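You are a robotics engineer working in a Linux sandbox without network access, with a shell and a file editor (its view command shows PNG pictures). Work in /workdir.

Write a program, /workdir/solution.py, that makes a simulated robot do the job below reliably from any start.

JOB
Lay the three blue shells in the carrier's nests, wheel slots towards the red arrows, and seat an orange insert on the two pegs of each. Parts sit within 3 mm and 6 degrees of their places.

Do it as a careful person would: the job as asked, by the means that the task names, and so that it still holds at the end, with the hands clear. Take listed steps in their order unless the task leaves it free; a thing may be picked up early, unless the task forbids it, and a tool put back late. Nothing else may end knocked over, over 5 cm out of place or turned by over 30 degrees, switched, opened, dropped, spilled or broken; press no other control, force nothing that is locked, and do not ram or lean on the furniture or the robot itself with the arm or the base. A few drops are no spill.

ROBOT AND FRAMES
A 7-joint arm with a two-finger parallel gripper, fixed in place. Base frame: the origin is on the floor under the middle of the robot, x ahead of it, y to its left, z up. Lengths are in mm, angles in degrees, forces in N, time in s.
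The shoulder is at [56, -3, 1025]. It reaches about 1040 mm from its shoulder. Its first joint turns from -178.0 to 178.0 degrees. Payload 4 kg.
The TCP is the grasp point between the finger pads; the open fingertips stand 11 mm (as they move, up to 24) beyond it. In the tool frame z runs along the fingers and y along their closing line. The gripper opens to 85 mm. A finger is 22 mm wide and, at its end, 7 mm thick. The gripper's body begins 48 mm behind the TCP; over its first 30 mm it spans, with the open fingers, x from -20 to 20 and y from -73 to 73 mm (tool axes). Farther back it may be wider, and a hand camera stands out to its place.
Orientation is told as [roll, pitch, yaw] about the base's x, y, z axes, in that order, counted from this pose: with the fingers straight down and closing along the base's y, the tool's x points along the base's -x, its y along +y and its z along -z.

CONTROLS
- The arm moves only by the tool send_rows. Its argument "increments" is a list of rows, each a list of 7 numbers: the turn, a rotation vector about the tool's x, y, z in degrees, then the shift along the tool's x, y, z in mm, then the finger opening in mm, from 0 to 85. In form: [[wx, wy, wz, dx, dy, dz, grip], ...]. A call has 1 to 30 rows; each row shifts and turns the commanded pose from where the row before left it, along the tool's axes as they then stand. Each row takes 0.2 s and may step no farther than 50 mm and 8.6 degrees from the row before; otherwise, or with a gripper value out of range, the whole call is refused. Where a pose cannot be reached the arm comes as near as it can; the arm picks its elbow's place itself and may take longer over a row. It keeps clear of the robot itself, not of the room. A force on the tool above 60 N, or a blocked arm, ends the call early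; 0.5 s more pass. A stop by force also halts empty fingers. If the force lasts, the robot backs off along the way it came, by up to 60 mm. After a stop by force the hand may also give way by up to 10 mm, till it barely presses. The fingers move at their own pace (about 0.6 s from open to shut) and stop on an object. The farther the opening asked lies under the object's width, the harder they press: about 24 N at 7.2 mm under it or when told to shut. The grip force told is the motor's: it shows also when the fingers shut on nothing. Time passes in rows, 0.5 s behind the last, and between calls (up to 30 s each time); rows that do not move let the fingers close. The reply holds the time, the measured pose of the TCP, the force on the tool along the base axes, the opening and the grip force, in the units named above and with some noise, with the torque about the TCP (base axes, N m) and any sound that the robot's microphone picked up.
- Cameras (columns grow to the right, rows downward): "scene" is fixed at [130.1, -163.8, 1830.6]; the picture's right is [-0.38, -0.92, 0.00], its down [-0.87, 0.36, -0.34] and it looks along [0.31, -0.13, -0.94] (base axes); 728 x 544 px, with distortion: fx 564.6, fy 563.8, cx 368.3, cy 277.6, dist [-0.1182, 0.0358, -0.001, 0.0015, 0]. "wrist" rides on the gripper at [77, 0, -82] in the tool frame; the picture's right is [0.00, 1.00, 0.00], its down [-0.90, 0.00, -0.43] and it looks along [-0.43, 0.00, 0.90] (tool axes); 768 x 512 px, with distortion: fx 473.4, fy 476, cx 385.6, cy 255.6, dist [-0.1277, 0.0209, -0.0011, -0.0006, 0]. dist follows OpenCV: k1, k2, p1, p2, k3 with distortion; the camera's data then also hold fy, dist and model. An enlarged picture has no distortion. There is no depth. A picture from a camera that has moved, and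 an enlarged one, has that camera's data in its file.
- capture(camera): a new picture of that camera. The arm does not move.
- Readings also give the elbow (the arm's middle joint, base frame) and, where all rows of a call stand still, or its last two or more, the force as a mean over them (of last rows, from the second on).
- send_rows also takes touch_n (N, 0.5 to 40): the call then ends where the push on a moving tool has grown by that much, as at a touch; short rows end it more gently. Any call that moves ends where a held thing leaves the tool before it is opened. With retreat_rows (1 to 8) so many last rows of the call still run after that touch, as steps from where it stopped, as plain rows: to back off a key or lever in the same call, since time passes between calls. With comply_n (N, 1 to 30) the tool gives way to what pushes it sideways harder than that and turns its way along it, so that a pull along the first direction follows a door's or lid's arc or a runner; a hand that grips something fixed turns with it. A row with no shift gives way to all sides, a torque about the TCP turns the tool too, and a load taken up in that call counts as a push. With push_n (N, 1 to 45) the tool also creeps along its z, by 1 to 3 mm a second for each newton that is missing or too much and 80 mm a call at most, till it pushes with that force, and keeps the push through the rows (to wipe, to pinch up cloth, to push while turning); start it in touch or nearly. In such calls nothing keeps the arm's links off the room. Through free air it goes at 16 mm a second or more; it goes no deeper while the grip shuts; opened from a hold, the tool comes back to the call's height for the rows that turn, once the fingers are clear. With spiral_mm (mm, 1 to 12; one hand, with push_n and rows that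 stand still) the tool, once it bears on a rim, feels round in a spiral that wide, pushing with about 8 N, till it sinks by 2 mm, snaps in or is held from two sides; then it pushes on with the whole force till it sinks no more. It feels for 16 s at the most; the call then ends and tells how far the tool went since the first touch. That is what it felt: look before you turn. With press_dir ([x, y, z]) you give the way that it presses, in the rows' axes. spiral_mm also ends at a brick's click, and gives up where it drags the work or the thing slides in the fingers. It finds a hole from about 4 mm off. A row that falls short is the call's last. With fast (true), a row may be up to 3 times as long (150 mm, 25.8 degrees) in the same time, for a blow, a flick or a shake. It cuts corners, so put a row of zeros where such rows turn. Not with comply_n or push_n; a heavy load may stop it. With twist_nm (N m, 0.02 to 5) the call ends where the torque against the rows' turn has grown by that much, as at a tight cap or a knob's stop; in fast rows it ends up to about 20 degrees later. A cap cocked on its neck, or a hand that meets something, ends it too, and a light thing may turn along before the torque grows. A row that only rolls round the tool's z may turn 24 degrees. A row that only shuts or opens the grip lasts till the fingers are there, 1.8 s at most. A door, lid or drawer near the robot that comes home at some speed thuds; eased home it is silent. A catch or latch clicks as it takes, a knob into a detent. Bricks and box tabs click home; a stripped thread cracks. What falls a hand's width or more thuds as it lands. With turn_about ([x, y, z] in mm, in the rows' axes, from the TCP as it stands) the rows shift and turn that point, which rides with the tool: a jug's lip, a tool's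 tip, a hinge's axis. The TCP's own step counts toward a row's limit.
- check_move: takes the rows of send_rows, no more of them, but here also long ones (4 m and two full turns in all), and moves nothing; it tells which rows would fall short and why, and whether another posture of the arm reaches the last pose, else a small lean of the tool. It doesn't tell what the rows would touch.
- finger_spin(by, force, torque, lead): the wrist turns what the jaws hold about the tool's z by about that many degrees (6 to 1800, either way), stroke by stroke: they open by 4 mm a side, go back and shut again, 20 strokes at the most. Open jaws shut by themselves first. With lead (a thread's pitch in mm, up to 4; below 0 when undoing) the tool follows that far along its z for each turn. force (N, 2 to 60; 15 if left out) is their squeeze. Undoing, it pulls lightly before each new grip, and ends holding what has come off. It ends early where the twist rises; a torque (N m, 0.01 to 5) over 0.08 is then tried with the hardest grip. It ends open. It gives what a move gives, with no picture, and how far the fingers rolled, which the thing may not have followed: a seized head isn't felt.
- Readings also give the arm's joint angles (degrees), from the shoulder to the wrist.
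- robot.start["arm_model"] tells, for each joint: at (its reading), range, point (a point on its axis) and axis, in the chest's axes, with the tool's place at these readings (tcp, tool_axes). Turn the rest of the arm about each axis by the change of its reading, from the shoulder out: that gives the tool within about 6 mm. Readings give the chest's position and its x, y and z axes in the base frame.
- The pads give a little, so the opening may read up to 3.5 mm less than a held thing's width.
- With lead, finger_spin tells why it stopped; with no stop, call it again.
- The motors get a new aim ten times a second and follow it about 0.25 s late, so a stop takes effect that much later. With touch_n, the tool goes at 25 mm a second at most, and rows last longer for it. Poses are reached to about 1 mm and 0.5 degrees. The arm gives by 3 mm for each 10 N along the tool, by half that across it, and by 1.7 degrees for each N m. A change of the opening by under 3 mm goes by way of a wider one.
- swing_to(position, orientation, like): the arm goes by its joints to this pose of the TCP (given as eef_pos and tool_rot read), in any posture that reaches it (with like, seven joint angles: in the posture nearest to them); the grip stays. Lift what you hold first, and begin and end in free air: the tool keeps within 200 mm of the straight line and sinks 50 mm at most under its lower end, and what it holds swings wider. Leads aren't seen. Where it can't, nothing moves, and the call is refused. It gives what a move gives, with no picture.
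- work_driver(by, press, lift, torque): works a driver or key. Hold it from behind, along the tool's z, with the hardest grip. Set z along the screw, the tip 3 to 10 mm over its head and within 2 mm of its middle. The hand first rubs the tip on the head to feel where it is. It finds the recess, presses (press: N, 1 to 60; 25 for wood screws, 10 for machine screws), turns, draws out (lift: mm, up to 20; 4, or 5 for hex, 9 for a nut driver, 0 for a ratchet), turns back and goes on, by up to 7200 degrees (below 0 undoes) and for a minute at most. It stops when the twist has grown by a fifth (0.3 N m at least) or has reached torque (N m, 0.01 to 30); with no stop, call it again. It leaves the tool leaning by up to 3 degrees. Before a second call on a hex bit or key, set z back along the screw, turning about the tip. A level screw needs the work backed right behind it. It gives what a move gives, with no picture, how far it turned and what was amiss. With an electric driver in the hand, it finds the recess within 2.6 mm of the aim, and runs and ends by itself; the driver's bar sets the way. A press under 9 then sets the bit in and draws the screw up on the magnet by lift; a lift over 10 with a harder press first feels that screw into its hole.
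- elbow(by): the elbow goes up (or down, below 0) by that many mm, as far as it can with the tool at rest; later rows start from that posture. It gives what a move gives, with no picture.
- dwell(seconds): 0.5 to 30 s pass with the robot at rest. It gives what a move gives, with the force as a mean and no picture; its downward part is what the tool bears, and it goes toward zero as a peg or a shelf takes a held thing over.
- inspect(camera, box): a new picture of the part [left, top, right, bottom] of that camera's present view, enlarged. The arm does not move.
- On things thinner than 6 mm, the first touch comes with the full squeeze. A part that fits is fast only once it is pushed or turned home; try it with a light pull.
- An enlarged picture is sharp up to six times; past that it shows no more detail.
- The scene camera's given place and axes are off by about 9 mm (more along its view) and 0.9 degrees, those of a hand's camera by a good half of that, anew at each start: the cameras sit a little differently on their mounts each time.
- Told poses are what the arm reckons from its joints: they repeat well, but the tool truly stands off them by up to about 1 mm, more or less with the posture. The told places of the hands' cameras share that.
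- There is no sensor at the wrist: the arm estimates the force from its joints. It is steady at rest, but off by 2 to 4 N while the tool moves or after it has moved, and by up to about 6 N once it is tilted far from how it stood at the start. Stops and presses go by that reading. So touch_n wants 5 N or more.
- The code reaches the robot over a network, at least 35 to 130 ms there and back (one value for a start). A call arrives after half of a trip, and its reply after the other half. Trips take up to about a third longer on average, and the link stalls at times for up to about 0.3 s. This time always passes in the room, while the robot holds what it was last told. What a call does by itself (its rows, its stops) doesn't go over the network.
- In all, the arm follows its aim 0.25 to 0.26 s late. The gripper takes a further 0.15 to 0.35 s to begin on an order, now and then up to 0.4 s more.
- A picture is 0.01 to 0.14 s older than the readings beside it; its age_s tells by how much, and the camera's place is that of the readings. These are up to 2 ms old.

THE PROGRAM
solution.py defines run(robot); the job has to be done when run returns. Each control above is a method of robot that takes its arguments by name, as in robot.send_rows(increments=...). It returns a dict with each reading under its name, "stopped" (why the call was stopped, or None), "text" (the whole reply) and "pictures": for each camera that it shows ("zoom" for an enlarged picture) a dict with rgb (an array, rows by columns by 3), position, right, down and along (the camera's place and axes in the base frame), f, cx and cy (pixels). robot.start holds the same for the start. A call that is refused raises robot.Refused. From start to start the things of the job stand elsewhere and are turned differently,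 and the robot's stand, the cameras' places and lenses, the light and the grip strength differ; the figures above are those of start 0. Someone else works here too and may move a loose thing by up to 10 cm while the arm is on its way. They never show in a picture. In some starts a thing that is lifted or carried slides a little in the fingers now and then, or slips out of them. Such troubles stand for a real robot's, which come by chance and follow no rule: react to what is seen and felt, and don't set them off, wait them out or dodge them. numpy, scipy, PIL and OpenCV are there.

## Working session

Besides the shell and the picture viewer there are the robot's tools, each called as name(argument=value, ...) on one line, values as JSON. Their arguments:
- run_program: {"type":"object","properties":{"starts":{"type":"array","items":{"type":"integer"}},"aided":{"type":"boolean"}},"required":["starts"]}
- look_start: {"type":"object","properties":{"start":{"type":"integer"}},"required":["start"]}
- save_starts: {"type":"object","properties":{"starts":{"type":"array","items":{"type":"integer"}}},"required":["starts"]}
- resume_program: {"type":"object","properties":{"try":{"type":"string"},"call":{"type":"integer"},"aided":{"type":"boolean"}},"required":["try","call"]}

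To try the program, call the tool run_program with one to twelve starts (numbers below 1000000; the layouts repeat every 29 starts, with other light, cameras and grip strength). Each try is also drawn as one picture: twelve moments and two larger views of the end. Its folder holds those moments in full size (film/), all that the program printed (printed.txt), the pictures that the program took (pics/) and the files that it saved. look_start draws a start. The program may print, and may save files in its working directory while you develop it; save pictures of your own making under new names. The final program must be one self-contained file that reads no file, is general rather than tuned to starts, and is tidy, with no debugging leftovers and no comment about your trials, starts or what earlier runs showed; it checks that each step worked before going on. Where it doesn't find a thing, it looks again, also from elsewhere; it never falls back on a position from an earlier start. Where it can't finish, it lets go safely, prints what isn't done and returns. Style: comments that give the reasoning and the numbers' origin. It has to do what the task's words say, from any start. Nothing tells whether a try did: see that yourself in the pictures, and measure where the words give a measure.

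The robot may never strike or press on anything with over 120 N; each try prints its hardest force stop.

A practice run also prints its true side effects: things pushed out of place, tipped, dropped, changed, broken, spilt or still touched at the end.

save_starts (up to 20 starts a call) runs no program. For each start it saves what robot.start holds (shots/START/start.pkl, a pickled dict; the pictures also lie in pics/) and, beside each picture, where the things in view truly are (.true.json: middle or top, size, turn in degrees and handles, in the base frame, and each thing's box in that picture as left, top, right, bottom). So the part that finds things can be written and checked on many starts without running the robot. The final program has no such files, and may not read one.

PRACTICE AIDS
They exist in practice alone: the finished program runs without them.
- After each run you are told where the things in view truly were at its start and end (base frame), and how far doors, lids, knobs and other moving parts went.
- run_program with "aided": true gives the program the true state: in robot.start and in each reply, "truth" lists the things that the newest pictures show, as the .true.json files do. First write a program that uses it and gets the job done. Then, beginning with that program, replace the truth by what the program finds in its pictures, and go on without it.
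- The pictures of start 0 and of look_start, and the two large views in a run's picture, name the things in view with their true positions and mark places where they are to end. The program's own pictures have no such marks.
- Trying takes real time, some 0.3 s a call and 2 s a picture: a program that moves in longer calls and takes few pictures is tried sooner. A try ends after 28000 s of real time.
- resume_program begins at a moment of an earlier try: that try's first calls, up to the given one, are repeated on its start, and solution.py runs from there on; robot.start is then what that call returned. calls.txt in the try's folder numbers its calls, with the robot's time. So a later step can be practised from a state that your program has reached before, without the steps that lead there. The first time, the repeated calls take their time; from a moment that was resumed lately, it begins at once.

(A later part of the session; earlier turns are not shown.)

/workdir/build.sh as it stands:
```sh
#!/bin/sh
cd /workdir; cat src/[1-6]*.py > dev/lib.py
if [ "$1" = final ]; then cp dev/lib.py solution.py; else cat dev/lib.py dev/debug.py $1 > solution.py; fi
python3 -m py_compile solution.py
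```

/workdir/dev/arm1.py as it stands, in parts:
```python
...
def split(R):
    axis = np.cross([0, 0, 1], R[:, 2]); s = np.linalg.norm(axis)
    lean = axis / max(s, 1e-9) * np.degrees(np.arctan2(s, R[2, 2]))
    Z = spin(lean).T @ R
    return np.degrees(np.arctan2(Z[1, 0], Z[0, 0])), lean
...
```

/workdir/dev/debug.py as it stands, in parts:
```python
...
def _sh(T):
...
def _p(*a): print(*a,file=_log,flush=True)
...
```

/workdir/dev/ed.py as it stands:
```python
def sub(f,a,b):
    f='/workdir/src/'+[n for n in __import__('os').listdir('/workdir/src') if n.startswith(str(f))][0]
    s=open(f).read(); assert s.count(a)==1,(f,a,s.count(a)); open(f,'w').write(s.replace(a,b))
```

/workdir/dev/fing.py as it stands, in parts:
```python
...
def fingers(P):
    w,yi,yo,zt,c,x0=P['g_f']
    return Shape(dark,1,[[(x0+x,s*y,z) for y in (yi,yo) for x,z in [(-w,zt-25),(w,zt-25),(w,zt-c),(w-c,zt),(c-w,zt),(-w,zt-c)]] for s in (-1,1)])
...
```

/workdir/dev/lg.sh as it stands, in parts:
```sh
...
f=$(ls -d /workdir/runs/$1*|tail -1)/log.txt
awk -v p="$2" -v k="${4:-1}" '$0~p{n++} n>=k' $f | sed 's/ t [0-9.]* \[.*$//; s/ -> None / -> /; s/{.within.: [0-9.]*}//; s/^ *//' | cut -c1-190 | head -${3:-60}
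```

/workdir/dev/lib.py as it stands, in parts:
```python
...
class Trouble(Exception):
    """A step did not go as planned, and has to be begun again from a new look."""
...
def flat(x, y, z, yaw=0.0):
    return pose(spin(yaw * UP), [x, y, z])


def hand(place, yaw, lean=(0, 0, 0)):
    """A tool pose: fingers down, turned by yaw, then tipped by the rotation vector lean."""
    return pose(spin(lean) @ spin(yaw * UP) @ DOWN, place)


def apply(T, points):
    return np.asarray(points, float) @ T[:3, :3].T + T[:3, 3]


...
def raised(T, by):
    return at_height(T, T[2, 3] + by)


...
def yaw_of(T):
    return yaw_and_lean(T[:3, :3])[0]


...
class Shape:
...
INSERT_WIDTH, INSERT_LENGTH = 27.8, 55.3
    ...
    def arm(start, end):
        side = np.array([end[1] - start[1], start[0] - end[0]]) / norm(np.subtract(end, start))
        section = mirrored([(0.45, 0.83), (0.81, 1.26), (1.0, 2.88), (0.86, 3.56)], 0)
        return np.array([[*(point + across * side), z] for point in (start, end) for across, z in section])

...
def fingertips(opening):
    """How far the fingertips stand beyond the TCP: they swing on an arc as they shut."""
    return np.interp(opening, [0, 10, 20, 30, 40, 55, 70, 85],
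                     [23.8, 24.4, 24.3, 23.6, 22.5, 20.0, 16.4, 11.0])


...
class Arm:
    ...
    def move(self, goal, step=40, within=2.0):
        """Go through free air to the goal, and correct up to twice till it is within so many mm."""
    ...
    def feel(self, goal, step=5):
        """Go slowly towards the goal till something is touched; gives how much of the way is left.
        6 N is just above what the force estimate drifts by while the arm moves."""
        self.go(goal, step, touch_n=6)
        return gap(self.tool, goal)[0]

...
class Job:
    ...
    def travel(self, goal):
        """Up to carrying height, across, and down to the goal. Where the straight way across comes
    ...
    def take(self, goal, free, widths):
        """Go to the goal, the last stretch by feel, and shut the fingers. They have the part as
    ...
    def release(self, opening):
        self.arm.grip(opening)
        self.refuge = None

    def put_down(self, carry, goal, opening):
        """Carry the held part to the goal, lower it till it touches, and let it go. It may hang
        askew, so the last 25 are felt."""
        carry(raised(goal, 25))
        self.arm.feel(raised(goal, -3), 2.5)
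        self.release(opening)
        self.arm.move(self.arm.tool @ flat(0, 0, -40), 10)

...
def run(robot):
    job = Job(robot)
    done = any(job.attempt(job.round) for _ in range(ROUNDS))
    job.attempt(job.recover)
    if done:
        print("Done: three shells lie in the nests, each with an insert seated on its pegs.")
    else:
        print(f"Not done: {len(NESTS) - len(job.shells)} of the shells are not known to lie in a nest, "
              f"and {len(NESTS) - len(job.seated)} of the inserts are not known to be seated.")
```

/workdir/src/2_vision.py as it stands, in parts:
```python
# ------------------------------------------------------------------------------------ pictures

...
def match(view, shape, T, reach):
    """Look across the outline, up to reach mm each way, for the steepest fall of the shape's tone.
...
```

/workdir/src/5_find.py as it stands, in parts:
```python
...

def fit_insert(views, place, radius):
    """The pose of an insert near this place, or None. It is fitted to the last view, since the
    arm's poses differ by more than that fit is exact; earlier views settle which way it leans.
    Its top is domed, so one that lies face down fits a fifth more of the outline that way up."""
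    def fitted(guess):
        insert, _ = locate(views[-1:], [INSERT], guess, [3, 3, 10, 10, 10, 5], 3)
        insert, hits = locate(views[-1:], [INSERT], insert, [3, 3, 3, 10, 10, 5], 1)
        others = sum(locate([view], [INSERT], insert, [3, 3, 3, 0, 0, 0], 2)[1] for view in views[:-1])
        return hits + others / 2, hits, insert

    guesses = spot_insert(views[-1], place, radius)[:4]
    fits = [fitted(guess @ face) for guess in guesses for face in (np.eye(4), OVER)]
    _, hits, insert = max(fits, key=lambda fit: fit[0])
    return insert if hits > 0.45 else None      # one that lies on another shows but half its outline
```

```bash
cd /workdir/dev; cat > e2.py <<'E'
from ed import sub
sub(6,'''    def take(self, goal, free, widths):
        """Go to the goal, the last stretch by feel, and shut the fingers. They have the part as
        planned if they got there and then stand between the two widths."""''','''    def take(self, goal, free, widths, slack=0.0):
        """Go to the goal, the last stretch by feel, and shut the fingers. They have the part as
        planned if they got there, but for the slack, and then stand between the two widths."""''')
sub(6,'''        if arm.feel(goal, 2.5) > 2.8:
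            raise Trouble("the fingers did not get down to the part")
''','''        short = arm.feel(goal, 2.5) - 2.8       # the arm gives by that much as it touches the mat
        if short > slack:
            raise Trouble("the fingers did not get down to the part")
        if short > 0:       # a finger rests on something, and is not to drag that along
            arm.move(arm.tool @ flat(0, 0, -1.5), 2, within=1)
''')
sub(6,'''        self.take(goal, 25, (1, INSERT_LENGTH + 2))     # however it settles between the pads
''','''        # A finger may land on what it leans on. Below its high side, that one still sweeps it off.
        self.take(goal, 25, (1, INSERT_LENGTH + 2), np.ptp(z))
''')
E
python3 e2.py
cat > x_drop.py <<'E'

ROUNDS=60
_seat=Job.seat; _K=[0]; _R=[None]; _RN=[0]; _last=[None]
_SPOTS=[(-100,205),(-100,235),(-100,268),(-30,195),(20,277),(-64,275),(-75,50),(-75,100),(-78,150),(-75,0),(0,158),(-50,157),'s','s','s','t']
def _seat2(s,on,y):
    if _R[0] is None: _R[0]=np.random.default_rng(int(s.robot.start['pictures']['wrist']['rgb'].sum())%100000)
    if _last[0] is not None: _pr(f'{_last[0]}:{_RN[0]}',end=' '); _last[0]=None
    if _K[0]>=6: return _seat(s,on,y)
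    _K[0]+=1; r=_R[0]; sp=_SPOTS[r.integers(len(_SPOTS))]
    T=s.arm.tool
    if sp in ('s','t'):
        goal=s.shells[y]@flat(r.uniform(-45,0) if sp=='s' else r.uniform(-70,-50),r.uniform(-8,8),36,r.uniform(-15,15))@on
    else:
        p=apply(s.carrier,[sp[0]+r.uniform(-6,6),sp[1]+r.uniform(-6,6),22+fingertips(INSERT_WIDTH)])
        goal=hand(p,yaw_of(s.carrier)+180+r.uniform(-130,130))
    s.travel(goal); _p('RIG drop',sp,_sh(goal)); s.release(45); s.arm.move(raised(s.arm.tool,40),15)
    _RN[0]=0; _last[0]=str(sp).replace(' ','')
Job.seat=_seat2
_ir=Job.insert_round
def _ir2(s): _RN[0]+=1; return _ir(s)
Job.insert_round=_ir2
import builtins as _b
_pr=_b.print
def print(*a,**k):
    if a and str(a[0]).startswith('Setback') and 'file' not in k: return _pr(*a,file=_log,flush=True)
    if a and str(a[0]).startswith('Not done') and _last[0]: _pr(f'STUCK {_last[0]}:{_RN[0]}')
    _pr(*a,**k)
E
cd ..; ./build.sh dev/x_drop.py
```

```text
(no output)
```

run_program(starts=[1140,1137,1133,1136])

```text
start 1140: the program ran to its end; ended at 1766 s after 1036 calls; force stops 0; side effects: orange insert3 on the floor; picture: runs/032_start1140/film.png
truly, at the start (base frame, mm): blue mouse shell middle [441.0, -340.0, 774.0], turned -7.0 degrees; orange button insert middle [388.0, 110.0, 780.0], turned -88.0 degrees; blue mouse shell middle [486.0, -460.0, 774.0], turned 12.0 degrees; orange button insert middle [446.0, 96.0, 778.0], turned -92.0 degrees; blue mouse shell middle [415.0, -619.0, 774.0], turned 64.0 degrees; orange button insert middle [512.0, 117.0, 780.0], turned -90.0 degrees; leaflet middle [627.0, -100.0, 902.0], turned -90.0 degrees; shell carrier middle [455.0, -125.0, 769.0], turned -90.0 degrees
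truly, at the end (base frame, mm): blue mouse shell middle [454.0, -25.0, 786.0], turned 0.0 degrees; orange button insert middle [455.0, -224.0, 776.0], turned 0.0 degrees; blue mouse shell middle [455.0, -125.0, 786.0], turned 0.0 degrees; orange button insert middle [430.0, -21.0, 780.0], turned -22.0 degrees; blue mouse shell middle [455.0, -224.0, 786.0], turned 0.0 degrees; shell carrier middle [455.0, -125.0, 769.0], turned -90.0 degrees; leaflet middle [627.0, -100.0, 902.0], turned -90.0 degrees; scorched mouse shell middle [630.0, 200.0, 774.0], turned 62.0 degrees; new scroll wheel middle [456.0, 320.0, 781.0], turned -90.0 degrees; mouse shell middle [848.0, -108.0, 808.0], turned 105.0 degrees; mouse shell middle [845.0, 69.0, 777.0], turned 25.0 degrees
t:4 s:1 (-78,150):2 (-100,235):7 s:14 (-100,268):14 Not done: 0 of the shells are not known to lie in a nest, and 2 of the inserts are not known to be seated.

start 1137: the program ran to its end; ended at 1668 s after 1014 calls; force stops 0; side effects: none; picture: runs/032_start1137/film.png
truly, at the start (base frame, mm): blue mouse shell middle [377.0, -293.0, 774.0], turned 68.0 degrees; orange button insert middle [388.0, 210.0, 780.0], turned -88.0 degrees; blue mouse shell middle [509.0, -330.0, 774.0], turned -98.0 degrees; orange button insert middle [450.0, 210.0, 780.0], turned -93.0 degrees; blue mouse shell middle [408.0, -531.0, 774.0], turned 137.0 degrees; orange button insert middle [512.0, 210.0, 780.0], turned -89.0 degrees; leaflet middle [627.0, 0.0, 902.0], turned -90.0 degrees; shell carrier middle [455.0, -25.0, 769.0], turned -90.0 degrees; mouse shell middle [818.0, 39.0, 793.0], turned 107.0 degrees; mouse shell middle [848.0, -8.0, 808.0], turned 105.0 degrees;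 mouse shell middle [811.0, 44.0, 774.0], turned 91.0 degrees; mouse shell middle [883.0, -32.0, 783.0], turned 80.0 degrees; scorched mouse shell middle [630.0, 300.0, 774.0], turned 62.0 degrees; mouse shell middle [880.0, 113.0, 797.0], turned 24.0 degrees
truly, at the end (base frame, mm): blue mouse shell middle [455.0, 76.0, 786.0], turned -1.0 degrees; blue mouse shell middle [455.0, -24.0, 786.0], turned 0.0 degrees; orange button insert middle [455.0, 76.0, 776.0], turned -1.0 degrees; blue mouse shell middle [455.0, -124.0, 786.0], turned 0.0 degrees; orange button insert middle [455.0, -123.0, 776.0], turned 0.0 degrees
(-75,50):2 (-75,0):1 s:1 (-75,0):7 s:3 (-100,205):6 Not done: 0 of the shells are not known to lie in a nest, and 1 of the inserts are not known to be seated.

start 1133: the program ran to its end; ended at 1806 s after 1088 calls; force stops 0; side effects: none; picture: runs/032_start1133/film.png
truly, at the start (base frame, mm): blue mouse shell middle [184.0, -465.0, 774.0], turned -54.0 degrees; orange button insert middle [494.0, -126.0, 780.0], turned -133.0 degrees; blue mouse shell middle [111.0, -546.0, 774.0], turned -43.0 degrees; orange button insert middle [537.0, -170.0, 780.0], turned -138.0 degrees; blue mouse shell middle [5.0, -669.0, 774.0], turned 128.0 degrees; orange button insert middle [581.0, -214.0, 780.0], turned -134.0 degrees; leaflet middle [514.0, -443.0, 902.0], turned -135.0 degrees; shell carrier middle [375.0, -339.0, 769.0], turned -135.0 degrees
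truly, at the end (base frame, mm): blue mouse shell middle [456.0, -51.0, 775.0], turned -72.0 degrees; orange button insert middle [632.0, -96.0, 762.0], turned -79.0 degrees; blue mouse shell middle [375.0, -339.0, 786.0], turned -45.0 degrees; orange button insert middle [448.0, -43.0, 770.0], turned -78.0 degrees; blue mouse shell middle [304.0, -410.0, 786.0], turned -45.0 degrees; orange button insert middle [451.0, -38.0, 766.0], turned -73.0 degrees; leaflet middle [514.0, -443.0, 902.0], turned -135.0 degrees; new scroll wheel middle [690.0, -26.0, 781.0], turned -135.0 degrees; shell carrier middle [375.0, -339.0, 769.0], turned -135.0 degrees
(-100,268):1 (-50,157):2 (-75,0):2 (-50,157):5 (0,158):4 s:7 Not done: 1 of the shells are not known to lie in a nest, and 3 of the inserts are not known to be seated.

start 1136: the program ran to its end; ended at 2255 s after 1480 calls; force stops 0; side effects: none; picture: runs/032_start1136/film.png
truly, at the start (base frame, mm): blue mouse shell middle [433.0, -305.0, 774.0], turned 2.0 degrees; orange button insert middle [388.0, 160.0, 780.0], turned -88.0 degrees; blue mouse shell middle [420.0, -417.0, 774.0], turned -3.0 degrees; orange button insert middle [443.0, 149.0, 779.0], turned -102.0 degrees; blue mouse shell middle [416.0, -584.0, 774.0], turned 78.0 degrees; orange button insert middle [512.0, 160.0, 780.0], turned -89.0 degrees; shell carrier middle [455.0, -75.0, 769.0], turned -90.0 degrees; leaflet middle [627.0, -50.0, 902.0], turned -90.0 degrees
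truly, at the end (base frame, mm): blue mouse shell middle [455.0, 26.0, 786.0], turned 0.0 degrees; orange button insert middle [361.0, 29.0, 762.0], turned 123.0 degrees; blue mouse shell middle [455.0, -75.0, 786.0], turned 0.0 degrees; orange button insert middle [510.0, 299.0, 766.0], turned 1.0 degrees; blue mouse shell middle [455.0, -175.0, 786.0], turned 0.0 degrees; orange button insert middle [511.0, 299.0, 762.0], turned 0.0 degrees; new scroll wheel middle [456.0, 370.0, 781.0], turned -90.0 degrees; scorched mouse shell middle [630.0, 250.0, 774.0], turned 62.0 degrees; cracked scroll wheel middle [470.0, 507.0, 796.0], turned -90.0 degrees; teal button plate middle [470.0, 511.0, 802.0], turned -90.0 degrees; instruction card middle [580.0, 540.0, 835.0], turned -90.0 degrees; returned mouse middle [470.0, 540.0, 792.0], turned -90.0 degrees; leaflet middle [627.0, -50.0, 902.0], turned -90.0 degrees; mouse shell middle [845.0, 119.0, 777.0], turned 25.0 degrees; shell carrier middle [455.0, -75.0, 769.0], turned -90.0 degrees; parts tote middle [915.0, 305.0, 833.0], turned 171.0 degrees
(-50,157):3 (-75,100):3 (-75,50):3 t:1 (20,277):7 (-100,268):1 Not done: 0 of the shells are not known to lie in a nest, and 3 of the inserts are not known to be seated.
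```

```bash
cd /workdir/dev; cat > rs.py <<'E'
import sys,re,glob
# compact round summary: rs.py RUN [from] [to]
L=open(glob.glob(f'/workdir/runs/{sys.argv[1]}*/log.txt')[0]).read().split('\n')
a=int(sys.argv[2]) if len(sys.argv)>2 else 0; b=int(sys.argv[3]) if len(sys.argv)>3 else 999
R=[]; cur=None
def sp(s): return re.sub(r'(-?\d+)\.\d+',r'\1',s)
for i,l in enumerate(L):
    l=l.strip()
    if re.match(r'>> (insert_round|shell_round)',l): cur=[f'L{i+1}'+(' S' if 'shell' in l else '')]; R.append(cur); continue
    if cur is None: continue
    if l.startswith('fit_insert'):
        m=re.match(r'fit_insert \[(.*?)\].*-> (.*)',l); 
        if m[2]=='None': cur.append(m[1].split()[-1]+':-')
        elif len(m[1].split())>1 or any(k in ' '.join(cur) for k in ('over','seat')): cur.append(m[1].split()[-1]+sp(m[2]))
    elif l.startswith('>> lay_flat'): cur.append('flat'+sp(re.search(r'\[\[.*\]',l)[0]).replace(' 0]',']')+'->'+sp(re.findall(r'\((\S+ \S+)',l)[-1]))
    elif re.match(r'>> (lay_over|turn_over|seat|lay_shell|fetch_shell|put_down)',l): cur.append(l.split()[1].replace('put_down','put'))
    elif l.startswith('feel') and cur[-1].startswith('flat'): cur.append('f'+sp(re.search(r'-> (\S+)',l)[1]))
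    elif l.startswith('grip 0 ') and '!' not in ' '.join(cur): cur.append('g'+sp(re.search(r'-> (\S+)',l)[1]))
    elif l.startswith('!!'): cur.append('!'+' '.join(l.split()[2:])[4:34].replace('arm was stopped: stopped in row','STOP'))
    elif l.startswith('RIG'): cur.append(sp(l))
for k,r in enumerate(R):
    if a<=k<b: print(k,' '.join(r))
E
python3 rs.py 032_start1136 3 62
```

```text
3 L87 S lay_shell g79
4 L113 v38(-66 234 6 y-88 t-0,-0) g28 RIG drop (-50, 157) (-49 152 45 y-70 t0,0)
5 L132 v41(-42 146 10 y105 t-47,-10) flat[[13 0] 90]->-41 329 f11 g28 put
6 L158 v45(-10 224 5 y-101 t20,-1) flat[[13 0] 90]->25 327 f0 g28 put
7 L185 v49(-40 318 -12 y99 t-0,0) g28 RIG drop (-75, 100) (-70 98 45 y-69 t0,0)
8 L206 v52(-89 100 -6 y120 t-5,-18) flat[[13 0] 90]->-79 327 f12 !fingers did not get down to th
9 L228 v56(-89 100 -6 y120 t-5,-18) flat[[0 -6]]->-87 326 f11 g0 !fingers did not close on the p
10 L253 v60(57 235 6 y-89 t0,-0) g28 RIG drop (-75, 50) (-77 44 45 y-166 t0,0)
11 L271 v63(-75 45 -1 y-164 t0,-20) flat[[13 0] 90]->-72 329 f10 g0 !fingers did not close on the p
12 L296 v67(-74 59 -1 y-158 t-0,-20) flat[[0 -6]]->-71 328 f18 g0 !fingers did not close on the p
13 L321 v71(-96 52 -12 y-162 t0,-0) g28 RIG drop t (-56 96 61 y167 t0,0)
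14 L340 v74(26 330 -11 y-102 t-0,0) g27 RIG drop (20, 277) (19 280 45 y137 t0,0)
15 L359 v77(27 290 -8 y-28 t-14,0) flat[[0 -6]]->75 337 f6 g0 !fingers did not close on the p
16 L385 v80:- v82(19 298 -12 y-23 t0,0) flat[[0 -6]]->31 362 f7 !fingers did not get down to th
17 L408 v85:- v86:- v88(19 298 -12 y-23 t0,0) flat[[13 0] 90]->35 362 f9 !fingers did not get down to th
18 L432 v91:- v92:- v94(19 298 -12 y-23 t0,0) flat[[-13 0] 90]->35 362 f3 !fingers did not get down to th
19 L456 v97:- v98:- v100(19 298 -12 y-23 t0,0) flat[[4 1] -34]->35 361 f8 !fingers did not get down to th
20 L480 v103:- v104:- v106(19 298 -12 y-23 t0,0) flat[[-4 1] 34]->30 362 f0 g44 put
21 L509 v110(31 360 -12 y-26 t0,0) g28 RIG drop (-100, 268) (-94 269 45 y122 t0,0)
22 L529 v113(-90 269 -3 y-61 t-0,-0) g28 seat !shell is not where it was put
23 L576 S lay_shell g79
24 L601 v130(-53 329 -11 y-61 t-0,-0) g28 seat
25 L636 v140(-12 97 5 y-24 t-0,-0) !fingers did not get down to th
26 L651 v143(0 99 9 y3 t-1,1) flat[[0 -6]]->1 327 f0 g55 put
27 L676 v147(1 326 -12 y2 t0,0) g28 seat !shell is not where it was put
28 L726 S lay_shell g79
29 L750 v164(61 360 -12 y1 t0,0) g28 seat v174(0 99 14 y-0 t-2,0)
30 L798 v180(0 98 9 y0 t-0,0) g28 seat v183(-26 99 40 y0 t14,0) !insert did not go onto the peg put
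31 L865 v201(-10 331 -12 y0 t0,0) g28 seat v205(0 99 14 y-0 t-3,-0)
32 L906 v214(0 101 8 y-0 t-0,0) g4 !fingers did not close on the p
33 L924 v217(-1 109 8 y0 t-3,3) flat[[0 -6]]->-11 329 f0 g56 put
34 L949 v221(-11 329 -12 y-0 t0,-0) g28 seat !shell is not where it was put
35 L997 S lay_shell g79
36 L1021 v238(-66 372 -12 y-0 t0,0) g28 seat
37 L1069 v254(1 102 8 y-0 t-3,3) g28 seat v259(-1 100 8 y0 t-2,2) v261:- !insert is not where it was put
38 L1123 v270(0 330 -12 y-0 t0,0) g28 seat !arm was stopped: stopped in ro
39 L1159 v279(-123 239 -8 y-2 t-7,-8) flat[[-13 0] 90]->-94 330 f1 g28 put
40 L1186 v283(-96 330 -12 y-1 t0,-0) g28 seat v289(1 100 8 y-0 t-3,1) v292(0 100 9 y-0 t-3,0)
41 L1229 v297(0 100 8 y-0 t-7,5) flat[[0 0] 90]->-7 327 f2 g28 put
42 L1254 v301(-7 324 -3 y3 t-4,3) g28 seat !shell is not where it was put
43 L1304 S lay_shell g79
44 L1334 v321(-93 104 -12 y122 t-0,-0) flat[[13 0] 90]->-111 324 f6 !fingers did not get down to th
45 L1357 v325(73 398 -12 y4 t-0,-0) g28 seat
46 L1397 v337(0 100 7 y-0 t-7,0) !fingers did not get down to th
47 L1412 v340(-0 101 7 y0 t-6,0) flat[[0 -6]]->1 329 f0 g54 put
48 L1437 v344(3 328 -12 y-1 t0,0) g28 seat v349(-9 94 13 y2 t86,8) !insert is hardly held any more put
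49 L1489 S lay_shell g79
50 L1516 v365(56 373 2 y-3 t89,-2) lay_over g4 put
51 L1541 v368(77 422 -12 y178 t0,0) g28 seat
52 L1577 v378(0 100 7 y0 t-6,0) !fingers did not get down to th
53 L1592 v381(-0 101 7 y0 t-6,0) flat[[0 -6]]->-3 328 f1 g55 put !arm was stopped: stopped in ro
54 L1630 v391(27 312 -12 y10 t0,0) g28 seat
55 L1663 v400(-0 100 6 y-0 t-6,0) !fingers did not get down to th
56 L1678 v403(-0 101 7 y0 t-5,0) flat[[0 -6]]->1 329 f0 g56 put
57 L1703 v407(1 330 -8 y0 t0,-0) g28 seat v410:- !insert is not where it was put
58 L1753 v419(57 373 -4 y1 t-3,1) turn_over flat[[0 0] 90]->-20 -327 !insert is not where it was
```

```bash
cd /workdir/dev; sed -n 529,576p ../runs/032_start1136/log.txt | sed 's/ t [0-9.]* \[.*$//; s/ -> None / -> /; s/{.within.: [0-9.]*}//; s/^ *//' | cut -c1-150 | grep -v '^move'; python3 h.py 032_start1136 73 80 82 111 114 115 116 140 143
```

```text
>> insert_round 
fit_insert [v112] [366.1, 193.4, 774.2] 27.65 -> (-90.2 268.8 -3.0 y-61.8 t0.2,-0.3)
>> handle_insert  (-90.2 268.8 -3.0 y-61.8 t0.2,-0.3) v112 v111
free_spot  v111 [363.7, 193.8, 768.2] -> [399.7, 253.8, 759.2]
grip 37.80  -> 37.40 (32.3 187.1 337.9 y-180.0 t2.2,-8.1) op 37.4 F [1.1, -0.8, -0.6]
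fit_insert [v112 v113] [363.7, 193.8, 768.2] 15 -> (-90.4 269.4 -3.2 y-61.8 t-0.5,-0.2)
>> take  (-90.5 269.6 18.5 y118.2 t-0.5,-0.2) 12 [24.30 29.80]
feel (-90.5 269.6 18.5 y118.2 t-0.5,-0.2) 2.50  -> 0.81 (-90.5 269.8 19.3 y118.1 t-0.8,-0.3) op 37.4 F [1.2, -1.7, 0.5]
grip 0  -> 28.10 (-88.8 270.5 20.4 y118.1 t-0.6,-0.2) op 28.1 F [2.1, -1.0, 3.9]
>> seat  (-454.5 78.2 -747.5 y179.7 t-0.0,-0.1) 100.00
>> bring_insert  (-24.5 101.6 60.5 y-179.8 t-0.1,0.2)
locate [v114] [PEGS] (0.1 99.7 0.7 y0.2 t-0.1,0.3) -> [(0.6 100.1 0.7 y0.2 t-0.1,0.3) 0.68]
locate [v115] [SHELL] (0.1 99.7 0.7 y0.2 t-0.1,0.3) -> [(1.9 100.0 0.5 y2.1 t5.2,1.3) 0.10]
!! seat the shell is not where it was
Setback: the shell is not where it was
>> recover 
grip 0  -> 28.10 (-24.8 101.3 59.8 y179.9 t-0.1,0.0) op 28.1 F [0.2, -0.7, -0.3]
>> put_down   (-54.0 328.7 9.8 y118.2 t0.0,0.0) 37.80
feel (-54.0 328.7 6.8 y118.2 t0.0,0.0) 2.50  -> 5.96 (-53.0 328.3 12.6 y118.2 t0.0,0.1) op 28.1 F [-0.5, -1.6, 0.0]
grip 37.80  -> 37.40 (-53.1 328.4 12.6 y118.1 t0.0,0.1) op 37.4 F [-0.3, -1.9, -0.1]
grip 37.80  -> 37.40 (-53.7 328.1 52.1 y118.1 t0.0,0.1) op 37.4 F [1.7, -0.8, -1.6]
>> check  100.00
locate [v116] [SHELL] (-0.0 100.0 0.0 y0.0 t0.0,0.0) -> [(2.6 100.7 -1.3 y1.8 t4.3,9.6) 0.08]
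>> check  0.00
locate [v117] [SHELL] (0.0 0.0 0.0 y0.0 t0.0,0.0) -> [(-0.2 0.2 0.7 y0.2 t-0.0,0.3) 0.85]
locate [v118] [INSERT] (-0.2 0.2 2.7 y0.2 t-0.0,0.3) -> [(-0.2 0.2 2.7 y0.2 t-0.0,0.3) 0.00]
>> check  -100.00
locate [v119] [SHELL] (0.0 -100.0 0.0 y0.0 t0.0,0.0) -> [(-0.1 -99.8 0.7 y-0.2 t-0.0,0.3) 0.83]
locate [v120] [INSERT] (-0.1 -99.8 2.7 y-0.2 t-0.0,0.3) -> [(-0.1 -99.8 2.7 y-0.2 t-0.0,0.3) 0.00]
>> shell_round 
```

View /tmp/a.png

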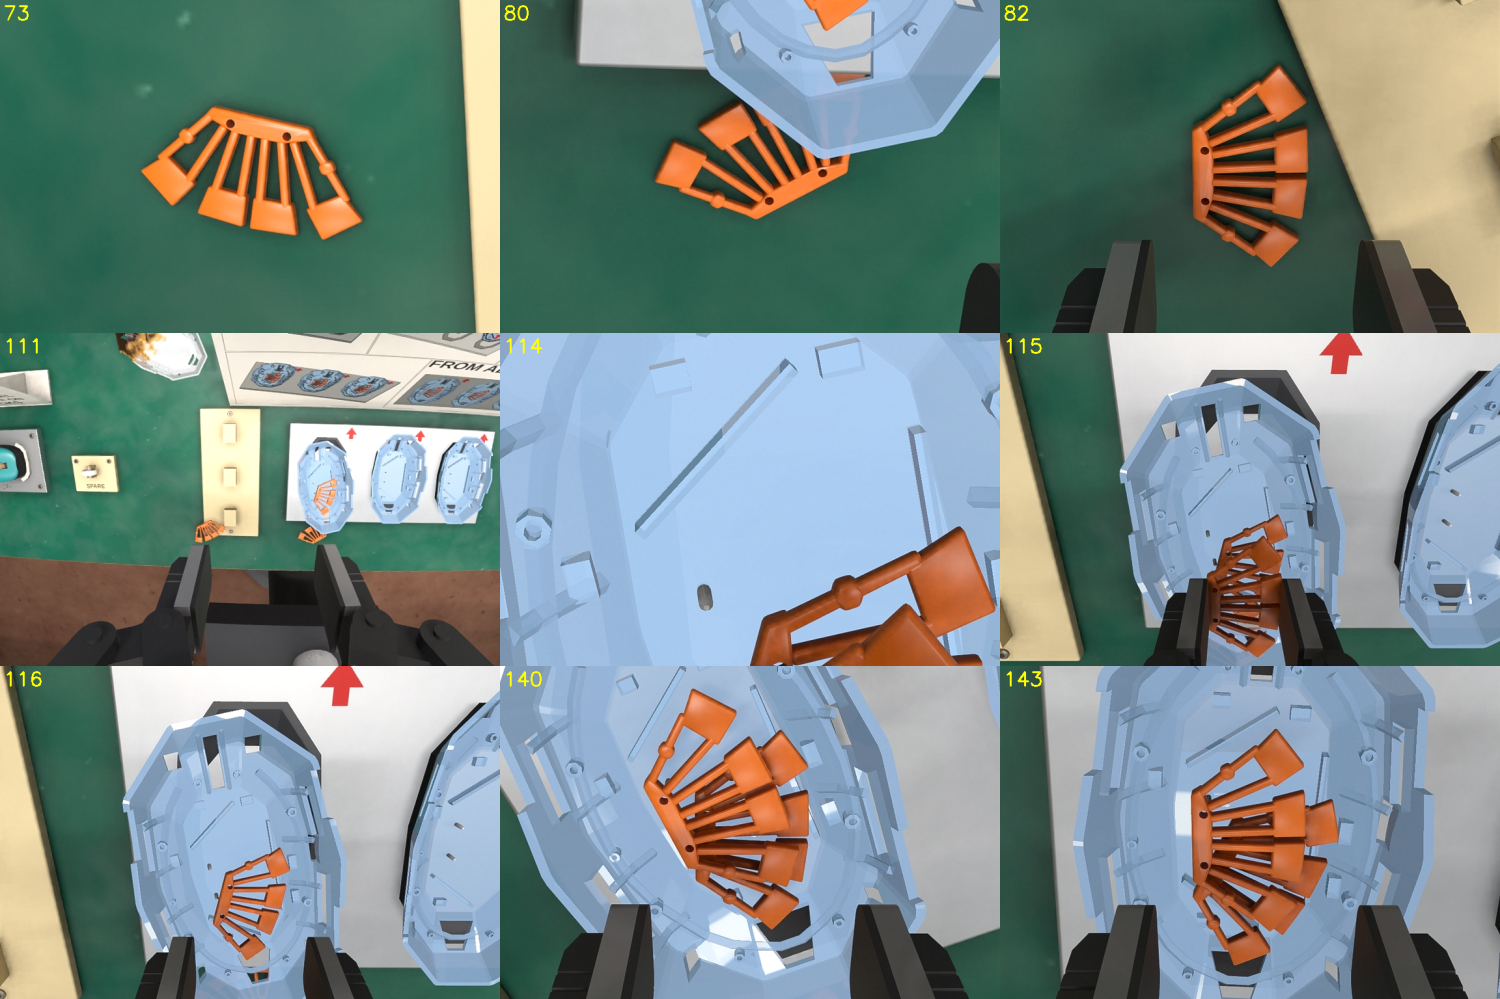

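```bash
cd /workdir/dev; python3 rs.py 032_start1140 3 62 | cut -c1-170| sed 's/fingers did not get down to th/DOWN/; s/fingers did not close on the p/CLOSE/'; echo; python3 rs.py 032_start1137 3 40 | cut -c1-170| sed 's/fingers did not get down to th/DOWN/; s/fingers did not close on the p/CLOSE/'
```

```text
3 L89 S lay_shell g79
4 L117 v37(-67 234 6 y-88 t-0,-0) g27 RIG drop t (-60 99 59 y174 t-0,0)
5 L136 v40(-80 124 -4 y47 t-0,-24) flat[[-13 0] 90]->-60 329 f13 g0 !CLOSE
6 L161 v44(-8 220 5 y-92 t17,-0) flat[[13 0] 90]->-8 329 f0 g27 put
7 L187 v48(-91 133 -6 y52 t4,-17) flat[[0 -6]]->-74 346 f11 g0 !CLOSE
8 L213 v52(-8 331 -11 y-93 t-0,-0) g27 RIG drop s (-21 98 61 y174 t-0,0)
9 L232 v55(57 242 6 y-90 t0,-0) g27 RIG drop (-78, 150) (-77 149 45 y132 t0,0)
10 L251 v58(-83 154 -5 y110 t-11,-19) flat[[13 0] 90]->-62 330 f1 g27 put
11 L278 v62(-61 331 -12 y109 t-0,0) g27 RIG drop (-100, 235) (-100 234 45 y-133 t0,0)
12 L298 v65(-100 234 -3 y37 t-0,-26) flat[[-13 0] 90]->-62 330 f8 g0 !CLOSE
13 L323 v68:- v69:- v72(-96 129 -12 y50 t0,0) flat[[0 -6]]->-59 -203 f11 !DOWN
14 L348 v75:- v77(-96 129 -12 y50 t0,0) flat[[13 0] 90]->-72 329 f12 !DOWN
15 L371 v80:- v81:- v84(-96 129 -12 y50 t0,0) flat[[13 0] 90]->-55 -203 f12 !DOWN
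16 L397 v87:- v88:- v91(-96 129 -12 y50 t0,0) flat[[4 1] -34]->-55 -204 f12 !DOWN
17 L422 v94:- v96(-96 129 -12 y50 t0,0) flat[[-4 1] 34]->-60 329 f0 g43 put
18 L450 v100(-60 330 -12 y45 t0,0) g27 RIG drop s (-19 92 61 y166 t-0,0)
19 L470 v103(-17 94 10 y-10 t0,6) !DOWN
20 L485 v106(-17 90 9 y-7 t0,6) flat[[0 -6]]->-17 331 f10 !DOWN
21 L505 v110(-15 92 9 y-2 t3,4) flat[[13 0] 90]->-15 329 f8 !DOWN
22 L524 v113:- v115(-15 88 9 y-1 t1,5) flat[[-13 0] 90]->-15 330 f11 !DOWN
23 L544 v118:- v120(-14 88 10 y-6 t-1,2) flat[[4 1] -34]->-13 329 f10 !DOWN
24 L564 v123:- v125(-12 94 11 y-5 t5,2) flat[[-4 1] 34]->-11 331 f6 !DOWN
25 L584 v128:- v130(-8 96 11 y-6 t6,2) !DOWN
26 L600 v132:- v134(-9 92 11 y-5 t4,2) flat[[0 -6]]->-8 329 f4 g0 !CLOSE
27 L623 v138(-24 117 16 y-50 t8,4) flat[[13 0] 90]->-24 330 f7 !DOWN
28 L642 v142(-24 117 16 y-47 t8,5) flat[[0 -6]]->-23 329 f17 !DOWN
29 L661 v146(-24 116 16 y-48 t8,5) flat[[4 1] -34]->-22 330 f15 !DOWN
30 L680 v149:- v151(-23 117 15 y-48 t8,4) flat[[-4 1] 34]->-13 331 f9 g0 !CLOSE
31 L703 v155(-49 120 11 y-107 t-28,-85) lay_over g4 put
32 L726 v158(-53 322 -12 y-179 t-0,-0) g27 RIG drop (-100, 268) (-100 262 45 y-174 t0,0)
33 L747 v160:- v161:- v165(-120 285 -5 y-109 t-0,-0) turn_over flat[[0 0] 90]->-16 -343 f7 !DOWN
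34 L777 v169:- v170:- v173(22 100 10 y-2 t1,2) !DOWN
35 L795 v175:- v176:- v179(20 102 10 y-5 t1,3) flat[[0 -6]]->-23 -202 f10 !DOWN
36 L818 v183(-120 284 -5 y-109 t-0,-0) turn_over flat[[0 -6]]->-16 -347 f0 g56 put !arm was stopped: stopped in ro
37 L863 S lay_shell g79
38 L887 v200(-24 104 6 y-23 t4,6) flat[[-4 1] 34]->-24 330 f11 !DOWN
39 L908 v204(-23 104 6 y-24 t3,6) flat[[0 -6]]->-22 329 f15 !DOWN
40 L928 v208(-22 103 6 y-21 t2,6) flat[[4 1] -34]->-21 327 f20 !DOWN
41 L948 v212(-23 103 6 y-21 t2,6) flat[[4 1] -34]->-23 328 f20 !DOWN
42 L968 v216(-24 102 6 y-20 t2,7) flat[[4 1] -34]->-23 328 f20 !DOWN
43 L989 v220(-24 102 6 y-21 t1,7) flat[[-4 1] 34]->-24 327 f12 !DOWN
44 L1009 v223:- v225(-22 103 6 y-20 t2,6) flat[[13 0] 90]->-21 329 f6 !DOWN
45 L1030 v228:- v231(-117 -325 -5 y63 t0,0) turn_over flat[[0 0] 90]->-16 -339 f1 g27 put v234(-17 -339 -6 y89 t0,0) g27
46 L1076 v236:- v238(-22 102 6 y-20 t2,6) flat[[-13 0] 90]->-21 331 f14 !DOWN
47 L1098 v241:- v244(-33 -340 -12 y16 t0,-0) g27 seat
48 L1133 v252:- v254(-24 103 6 y-23 t2,6) flat[[13 0] 90]->-23 328 f7 !DOWN
49 L1154 v258(-24 102 6 y-22 t1,6) flat[[13 0] 90]->-24 331 f6 !DOWN
50 L1174 v262(-25 102 6 y-22 t1,7) flat[[13 0] 90]->-24 330 f7 !DOWN
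51 L1194 v265:- v268(-24 102 6 y-22 t2,6) flat[[13 0] 90]->-24 -205 f7 !DOWN
52 L1216 v271:- v273(-24 102 6 y-22 t1,6) flat[[-4 1] 34]->-23 331 f12 !DOWN
53 L1237 v276:- v279(-20 102 6 y-21 t2,5) flat[[4 1] -34]->-43 -202 f19 !DOWN
54 L1259 v282:- v285(-20 99 7 y-21 t-2,6) flat[[4 1] -34]->-20 -205 f20 !DOWN
55 L1281 v288:- v291(-20 98 7 y-22 t-3,6) flat[[-4 1] 34]->-60 -202 f9 !DOWN
56 L1303 v294:- v296(-23 102 6 y-21 t1,6) flat[[-4 1] 34]->16 327 f13 !DOWN
57 L1324 v299:- v301(-20 102 6 y-21 t2,5) flat[[-13 0] 90]->-19 328 f13 !DOWN
58 L1344 v304:- v307(-24 103 6 y-22 t2,6) flat[[-4 1] 34]->-23 -205 f12 !DOWN

3 L90 v32(-66 234 6 y-88 t-0,-0) g28 RIG drop (-75, 50) (-80 53 45 y138 t0,0)
4 L108 v35(-80 51 -3 y-47 t0,-21) flat[[-13 0] 90]->-69 331 f13 g0 !CLOSE
5 L133 v39(-122 40 -11 y-132 t-0,0) g28 RIG drop (-75, 0) (-70 -1 45 y-178 t0,0)
6 L152 v41:- v43(-4 234 6 y-93 t-0,-0) g28 RIG drop s (-12 93 59 y-171 t0,-0)
7 L171 v45:- v47(57 235 7 y-89 t0,-0) g28 RIG drop (-75, 0) (-74 -4 45 y138 t0,0)
8 L190 v50(-82 14 -4 y40 t0,-24) flat[[-13 0] 90]->-67 329 f13 g0 !CLOSE
9 L215 v54(-101 -12 -9 y134 t8,-4) flat[[0 -6]]->-66 327 f10 !DOWN
10 L237 v58(-101 -12 -9 y134 t8,-4) flat[[4 1] -34]->-83 328 f4 g0 !CLOSE
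11 L262 v62(-92 20 -12 y63 t0,0) flat[[0 -6]]->-70 328 f11 !DOWN
12 L284 v66(-74 7 -1 y-116 t1,-20) flat[[0 -6]]->-59 327 f8 g0 !CLOSE
13 L310 v70(-80 -9 -2 y-88 t0,-20) flat[[0 -6]]->-52 327 f0 g56 put
14 L337 v74(-52 326 -11 y-89 t-0,-0) g28 RIG drop s (-14 107 61 y175 t-0,0)
15 L357 v77(-13 107 9 y-8 t-5,4) !DOWN
16 L372 v80(-12 110 9 y0 t-3,2) flat[[0 -6]]->-10 329 f1 g55 put
17 L397 v84(-10 326 -12 y-3 t0,0) g28 RIG drop (-100, 205) (-100 199 45 y-55 t0,0)
18 L417 v87(-133 185 -5 y-90 t-0,-0) turn_over flat[[0 0] 90]->-8 -339 f1 g28 put v90(-9 -340 -5 y89 t0,0) g27
19 L464 v93(-92 20 -12 y63 t0,-0) flat[[-13 0] 90]->-107 326 f13 !DOWN
20 L488 v97(-92 20 -11 y63 t0,0) flat[[13 0] 90]->-47 326 f13 !DOWN
21 L510 v100:- v102(-92 20 -11 y63 t0,0) flat[[4 1] -34]->-63 327 f12 !DOWN
22 L533 v105:- v107(-92 20 -11 y63 t0,-0) flat[[-4 1] 34]->-71 331 f0 g27 put
23 L563 v111(-92 325 -12 y5 t0,0) g28 seat
24 L599 v121(0 101 7 y0 t-5,6) flat[[0 0] 90]->2 329 f3 g28 put
25 L625 v125:- !insert is not where it was
26 L639 v128(3 328 -8 y1 t0,0) flat[[0 -6]]->56 376 f0 g56 put
27 L666 v132(-5 329 -12 y2 t0,0) g28 seat
28 L700 v141(57 377 -12 y1 t0,0) !DOWN
29 L716 v143:- v145(57 377 -12 y1 t0,0) flat[[0 -6]]->82 440 f0 g56 put
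30 L744 v149(80 440 -11 y1 t0,-0) g28 seat !shell is not where it was put
31 L796 S lay_shell g79
32 L820 v166(98 379 -12 y2 t0,0) g28 seat
33 L853 v174:- v177(-25 -343 -11 y17 t0,-0) g28 seat
34 L887 S
35 L895 v189:- v192:- !oose insert was found
36 L906 v195:- v198:- !oose insert was found
37 L917 v201:- v204:- !oose insert was found
38 L928 v207:- v210:- !oose insert was found
39 L940 v213:- v216:- !oose insert was found
```

```bash
cd /workdir/dev; sed -n 820,895p ../runs/032_start1137/log.txt | sed 's/ t [0-9.]* \[.*$//; s/ -> None / -> /; s/{.within.: [0-9.]*}//; s/^ *//' | cut -c1-140 | grep -vE '^(move|grip|free)' | head -48; python3 rs.py 032_start1133 3 45 | cut -c1-170| sed 's/fingers did not get down to th/DOWN/; s/fingers did not close on the p/CLOSE/'; python3 h.py 032_start1137 164 166 169 172 187 189
```

```text
>> insert_round 
fit_insert [v165] [552.6, 349.5, 774.1] 27.65 -> (99.2 378.3 -10.5 y2.1 t-0.8,-0.1)
>> handle_insert  (99.2 378.3 -10.5 y2.1 t-0.8,-0.1) v165 v164
fit_insert [v165 v166] [552.7, 353.8, 760.6] 15 -> (98.7 379.6 -12.0 y2.2 t0.2,0.2)
>> take  (98.8 379.5 9.7 y-177.8 t0.2,0.2) 12 [24.30 29.80]
feel (98.8 379.5 9.7 y-177.8 t0.2,0.2) 2.50  -> 2.20 (98.8 380.0 11.9 y-178.0 t-0.0,0.1) op 38.0 F [-0.5, -1.1, 4.5]
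>> seat  (-453.6 26.5 -746.1 y-180.0 t-0.0,-0.1) 0.00
>> bring_insert  (-23.5 0.8 62.0 y-180.0 t0.1,0.0)
locate [v167] [PEGS] (0.7 0.0 1.0 y-0.1 t0.1,0.2) -> [(1.0 -0.3 1.0 y-0.1 t0.1,0.2) 1.00]
locate [v168] [INSERT] (-24.0 0.1 36.9 y-0.1 t-0.1,-0.1) -> [(-23.8 1.0 38.2 y0.5 t3.1,0.8) 0.91]
locate [v169] [INSERT] (1.2 -0.6 14.0 y-0.0 t-0.9,0.3) -> [(1.5 -0.6 14.4 y-0.1 t-0.9,-0.2) 0.93]
feel (1.0 1.3 26.4 y179.4 t-3.9,-0.2) 1  -> 2.19 (1.0 1.1 28.6 y179.0 t-4.0,-0.2) op 28.0 F [2.6, 0.3, 1.9]
locate [v170] [INSERT] (1.0 -0.6 5.4 y-0.6 t-0.8,0.2) -> [(0.8 -0.6 5.2 y-0.7 t-0.7,0.3) 0.94]
>> check  0.00
locate [v171] [SHELL] (-0.0 0.0 0.0 y0.0 t0.0,0.0) -> [(0.4 0.6 1.2 y-0.5 t0.3,0.2) 0.84]
locate [v172] [INSERT] (0.4 0.6 3.1 y-0.5 t0.3,0.2) -> [(1.6 0.7 3.3 y-0.3 t0.1,-0.5) 0.99]
>> insert_round 
fit_insert [v174] [627.9, 330.9, 774.1] 31.64 -> None
fit_insert [v176] [433.3, -360.7, 774.1] 27.65 -> (-25.3 -342.5 -10.6 y17.0 t0.5,0.3)
>> handle_insert  (-25.3 -342.5 -10.6 y17.0 t0.5,0.3) v176 v175
fit_insert [v176 v177] [429.7, -367.2, 760.5] 15 -> (-25.6 -343.3 -11.7 y17.2 t0.1,-0.2)
>> take  (-25.7 -343.3 10.0 y-162.8 t0.1,-0.2) 12 [24.30 29.80]
feel (-25.7 -343.3 10.0 y-162.8 t0.1,-0.2) 2.50  -> 2.42 (-25.2 -344.4 12.2 y-162.7 t0.0,-0.1) op 38.0 F [0.2, 1.1, 6.3]
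>> seat  (-453.4 26.5 -746.6 y179.9 t-0.1,-0.1) -100.00
>> bring_insert  (-23.5 -99.7 61.8 y-179.6 t-0.2,0.1)
locate [v178] [PEGS] (0.5 -100.5 1.2 y0.4 t-0.1,0.2) -> [(0.5 -100.8 1.2 y0.3 t-0.1,0.2) 1.00]
locate [v179] [INSERT] (-24.6 -100.9 37.1 y-0.1 t-0.1,0.1) -> [(-24.7 -100.2 36.5 y-0.0 t-0.4,0.8) 0.89]
locate [v180] [INSERT] (0.6 -100.6 15.0 y0.4 t-4.3,0.0) -> [(0.8 -100.6 15.1 y0.4 t-4.2,-0.2) 0.90]
feel (1.1 -98.8 28.9 y-179.6 t-4.1,-0.3) 1  -> 0.72 (1.2 -98.1 29.0 y-179.5 t-4.2,-0.3) op 28.0 F [1.2, -0.3, 1.7]
locate [v181] [INSERT] (0.6 -100.1 4.0 y0.4 t-4.3,0.2) -> [(0.5 -100.1 3.9 y0.4 t-4.3,0.2) 0.91]
>> check  -100.00
locate [v182] [SHELL] (-0.0 -100.0 0.0 y0.0 t0.0,0.0) -> [(0.5 -98.6 1.4 y-0.1 t0.7,0.1) 0.83]
>> shell_round 
spot_shells v184 (94.9 26.4 -12.0 y0.0 t0.0,0.0)  -> [(-3.1 -102.9 -12.0 y-0.1 t0.0,0.0)]
fit_shell v185 (-3.1 -102.9 -12.0 y-0.1 t0.0,0.0) -> (1.5 -98.4 3.2 y-0.1 t1.0,0.0)
>> check  -100.00
locate [v186] [SHELL] (-0.0 -100.0 0.0 y0.0 t0.0,0.0) -> [(0.2 -98.6 1.3 y-0.1 t0.7,0.2) 0.83]
locate [v187] [INSERT] (0.2 -98.7 3.3 y-0.1 t0.7,0.2) -> [(-0.0 -98.7 3.1 y-0.3 t0.8,-0.4) 0.99]
>> insert_round 
3 L91 v32(-66 234 6 y-88 t-0,0) g28 RIG drop (-100, 268) (-99 270 45 y-162 t0,0)
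4 L110 v34:- v36(-4 234 6 y-93 t-0,0) g28 RIG drop (-50, 157) (-48 160 45 y-94 t0,0)
5 L129 v39(-50 161 -2 y82 t-18,5) flat[[13 0] 90]->-52 327 f0 g28 put
6 L156 v43(-52 326 -12 y82 t0,0) g28 RIG drop (-75, 0) (-76 1 45 y-161 t0,0)
7 L176 v46(-81 18 -5 y58 t-0,-24) flat[[-13 0] 90]->-46 331 f13 g0 !CLOSE
8 L201 v50(-113 348 -12 y66 t0,0) g28 RIG drop (-50, 157) (-53 155 45 y149 t0,0)
9 L220 v53(-54 157 -3 y-32 t-29,0) flat[[-13 0] 90]->-50 329 f13 g0 !CLOSE
10 L245 v57(-89 23 -6 y64 t7,-16) flat[[0 -6]]->-76 329 f11 g0 !CLOSE
11 L270 v61(-47 169 -7 y-25 t-17,-7) flat[[0 -6]]->-44 329 f11 g0 !CLOSE
12 L295 v65(-53 174 -12 y-27 t0,0) flat[[0 -6]]->-50 330 f11 !DOWN
13 L317 v69(58 234 6 y-89 t0,-0) g28 RIG drop (0, 158) (-2 152 45 y160 t0,0)
14 L336 v72(7 149 0 y171 t0,-0) !DOWN
15 L352 v75(-93 18 -12 y62 t0,0) flat[[13 0] 90]->-75 330 f12 !DOWN
16 L374 v79(7 149 0 y171 t0,-0) flat[[0 -6]]->7 329 f0 g55 put
17 L399 v83(7 328 -11 y171 t-0,0) g28 RIG drop s (-26 106 60 y-169 t-0,0)
18 L419 v86(-53 174 -12 y-27 t0,0) flat[[13 0] 90]->-50 329 f13 !DOWN
19 L441 v90(-93 18 -12 y62 t0,0) flat[[13 0] 90]->-77 327 f12 !DOWN
20 L463 v93:- v95(-53 174 -12 y-27 t0,0) flat[[-13 0] 90]->-50 329 f9 !DOWN
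21 L486 v98:- v100(-92 18 -12 y62 t-0,0) flat[[4 1] -34]->-74 330 f11 !DOWN
22 L509 v103:- v105(-53 174 -12 y-27 t0,0) flat[[4 1] -34]->-51 330 f12 !DOWN
23 L532 v108:- v110(-93 18 -12 y62 t0,0) flat[[-4 1] 34]->-52 330 f0 g43 put
24 L562 v114(-53 330 -12 y57 t0,0) g28 seat !insert did not go onto the peg put
25 L632 S lay_shell g79
26 L656 v141(-81 391 -12 y57 t0,0) g28 seat
27 L705 v157(1 99 7 y0 t2,3) g28 seat !insert did not go onto the peg put
28 L771 v177(2 329 -8 y-0 t-0,1) g28 seat
29 L820 v193(-13 100 4 y-0 t2,3) !DOWN
30 L835 v195:- v197:- !insert is not where it was
31 L849 v199:- v201:- !insert is not where it was
32 L863 v203:- v205:- !insert is not where it was
33 L877 v207:- v209:- !insert is not where it was
34 L891 v211:- v212:- v215:- !insert is not where it was
35 L907 v217:- v218:- v220:- !insert is not where it was
36 L922 v222:- v223:- v225:- !insert is not where it was
37 L937 v227:- v229(-53 174 -12 y-27 t0,0) flat[[-4 1] 34]->-50 329 f0 g43 put
38 L965 v233(-49 326 -12 y-34 t0,-0) g28 seat !shell is not where it was put
39 L1013 S !oose shell was found
40 L1028 S !oose shell was found
41 L1042 S !oose shell was found
42 L1057 S !oose shell was found
43 L1072 S !oose shell was found
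44 L1087 S !oose shell was found
```

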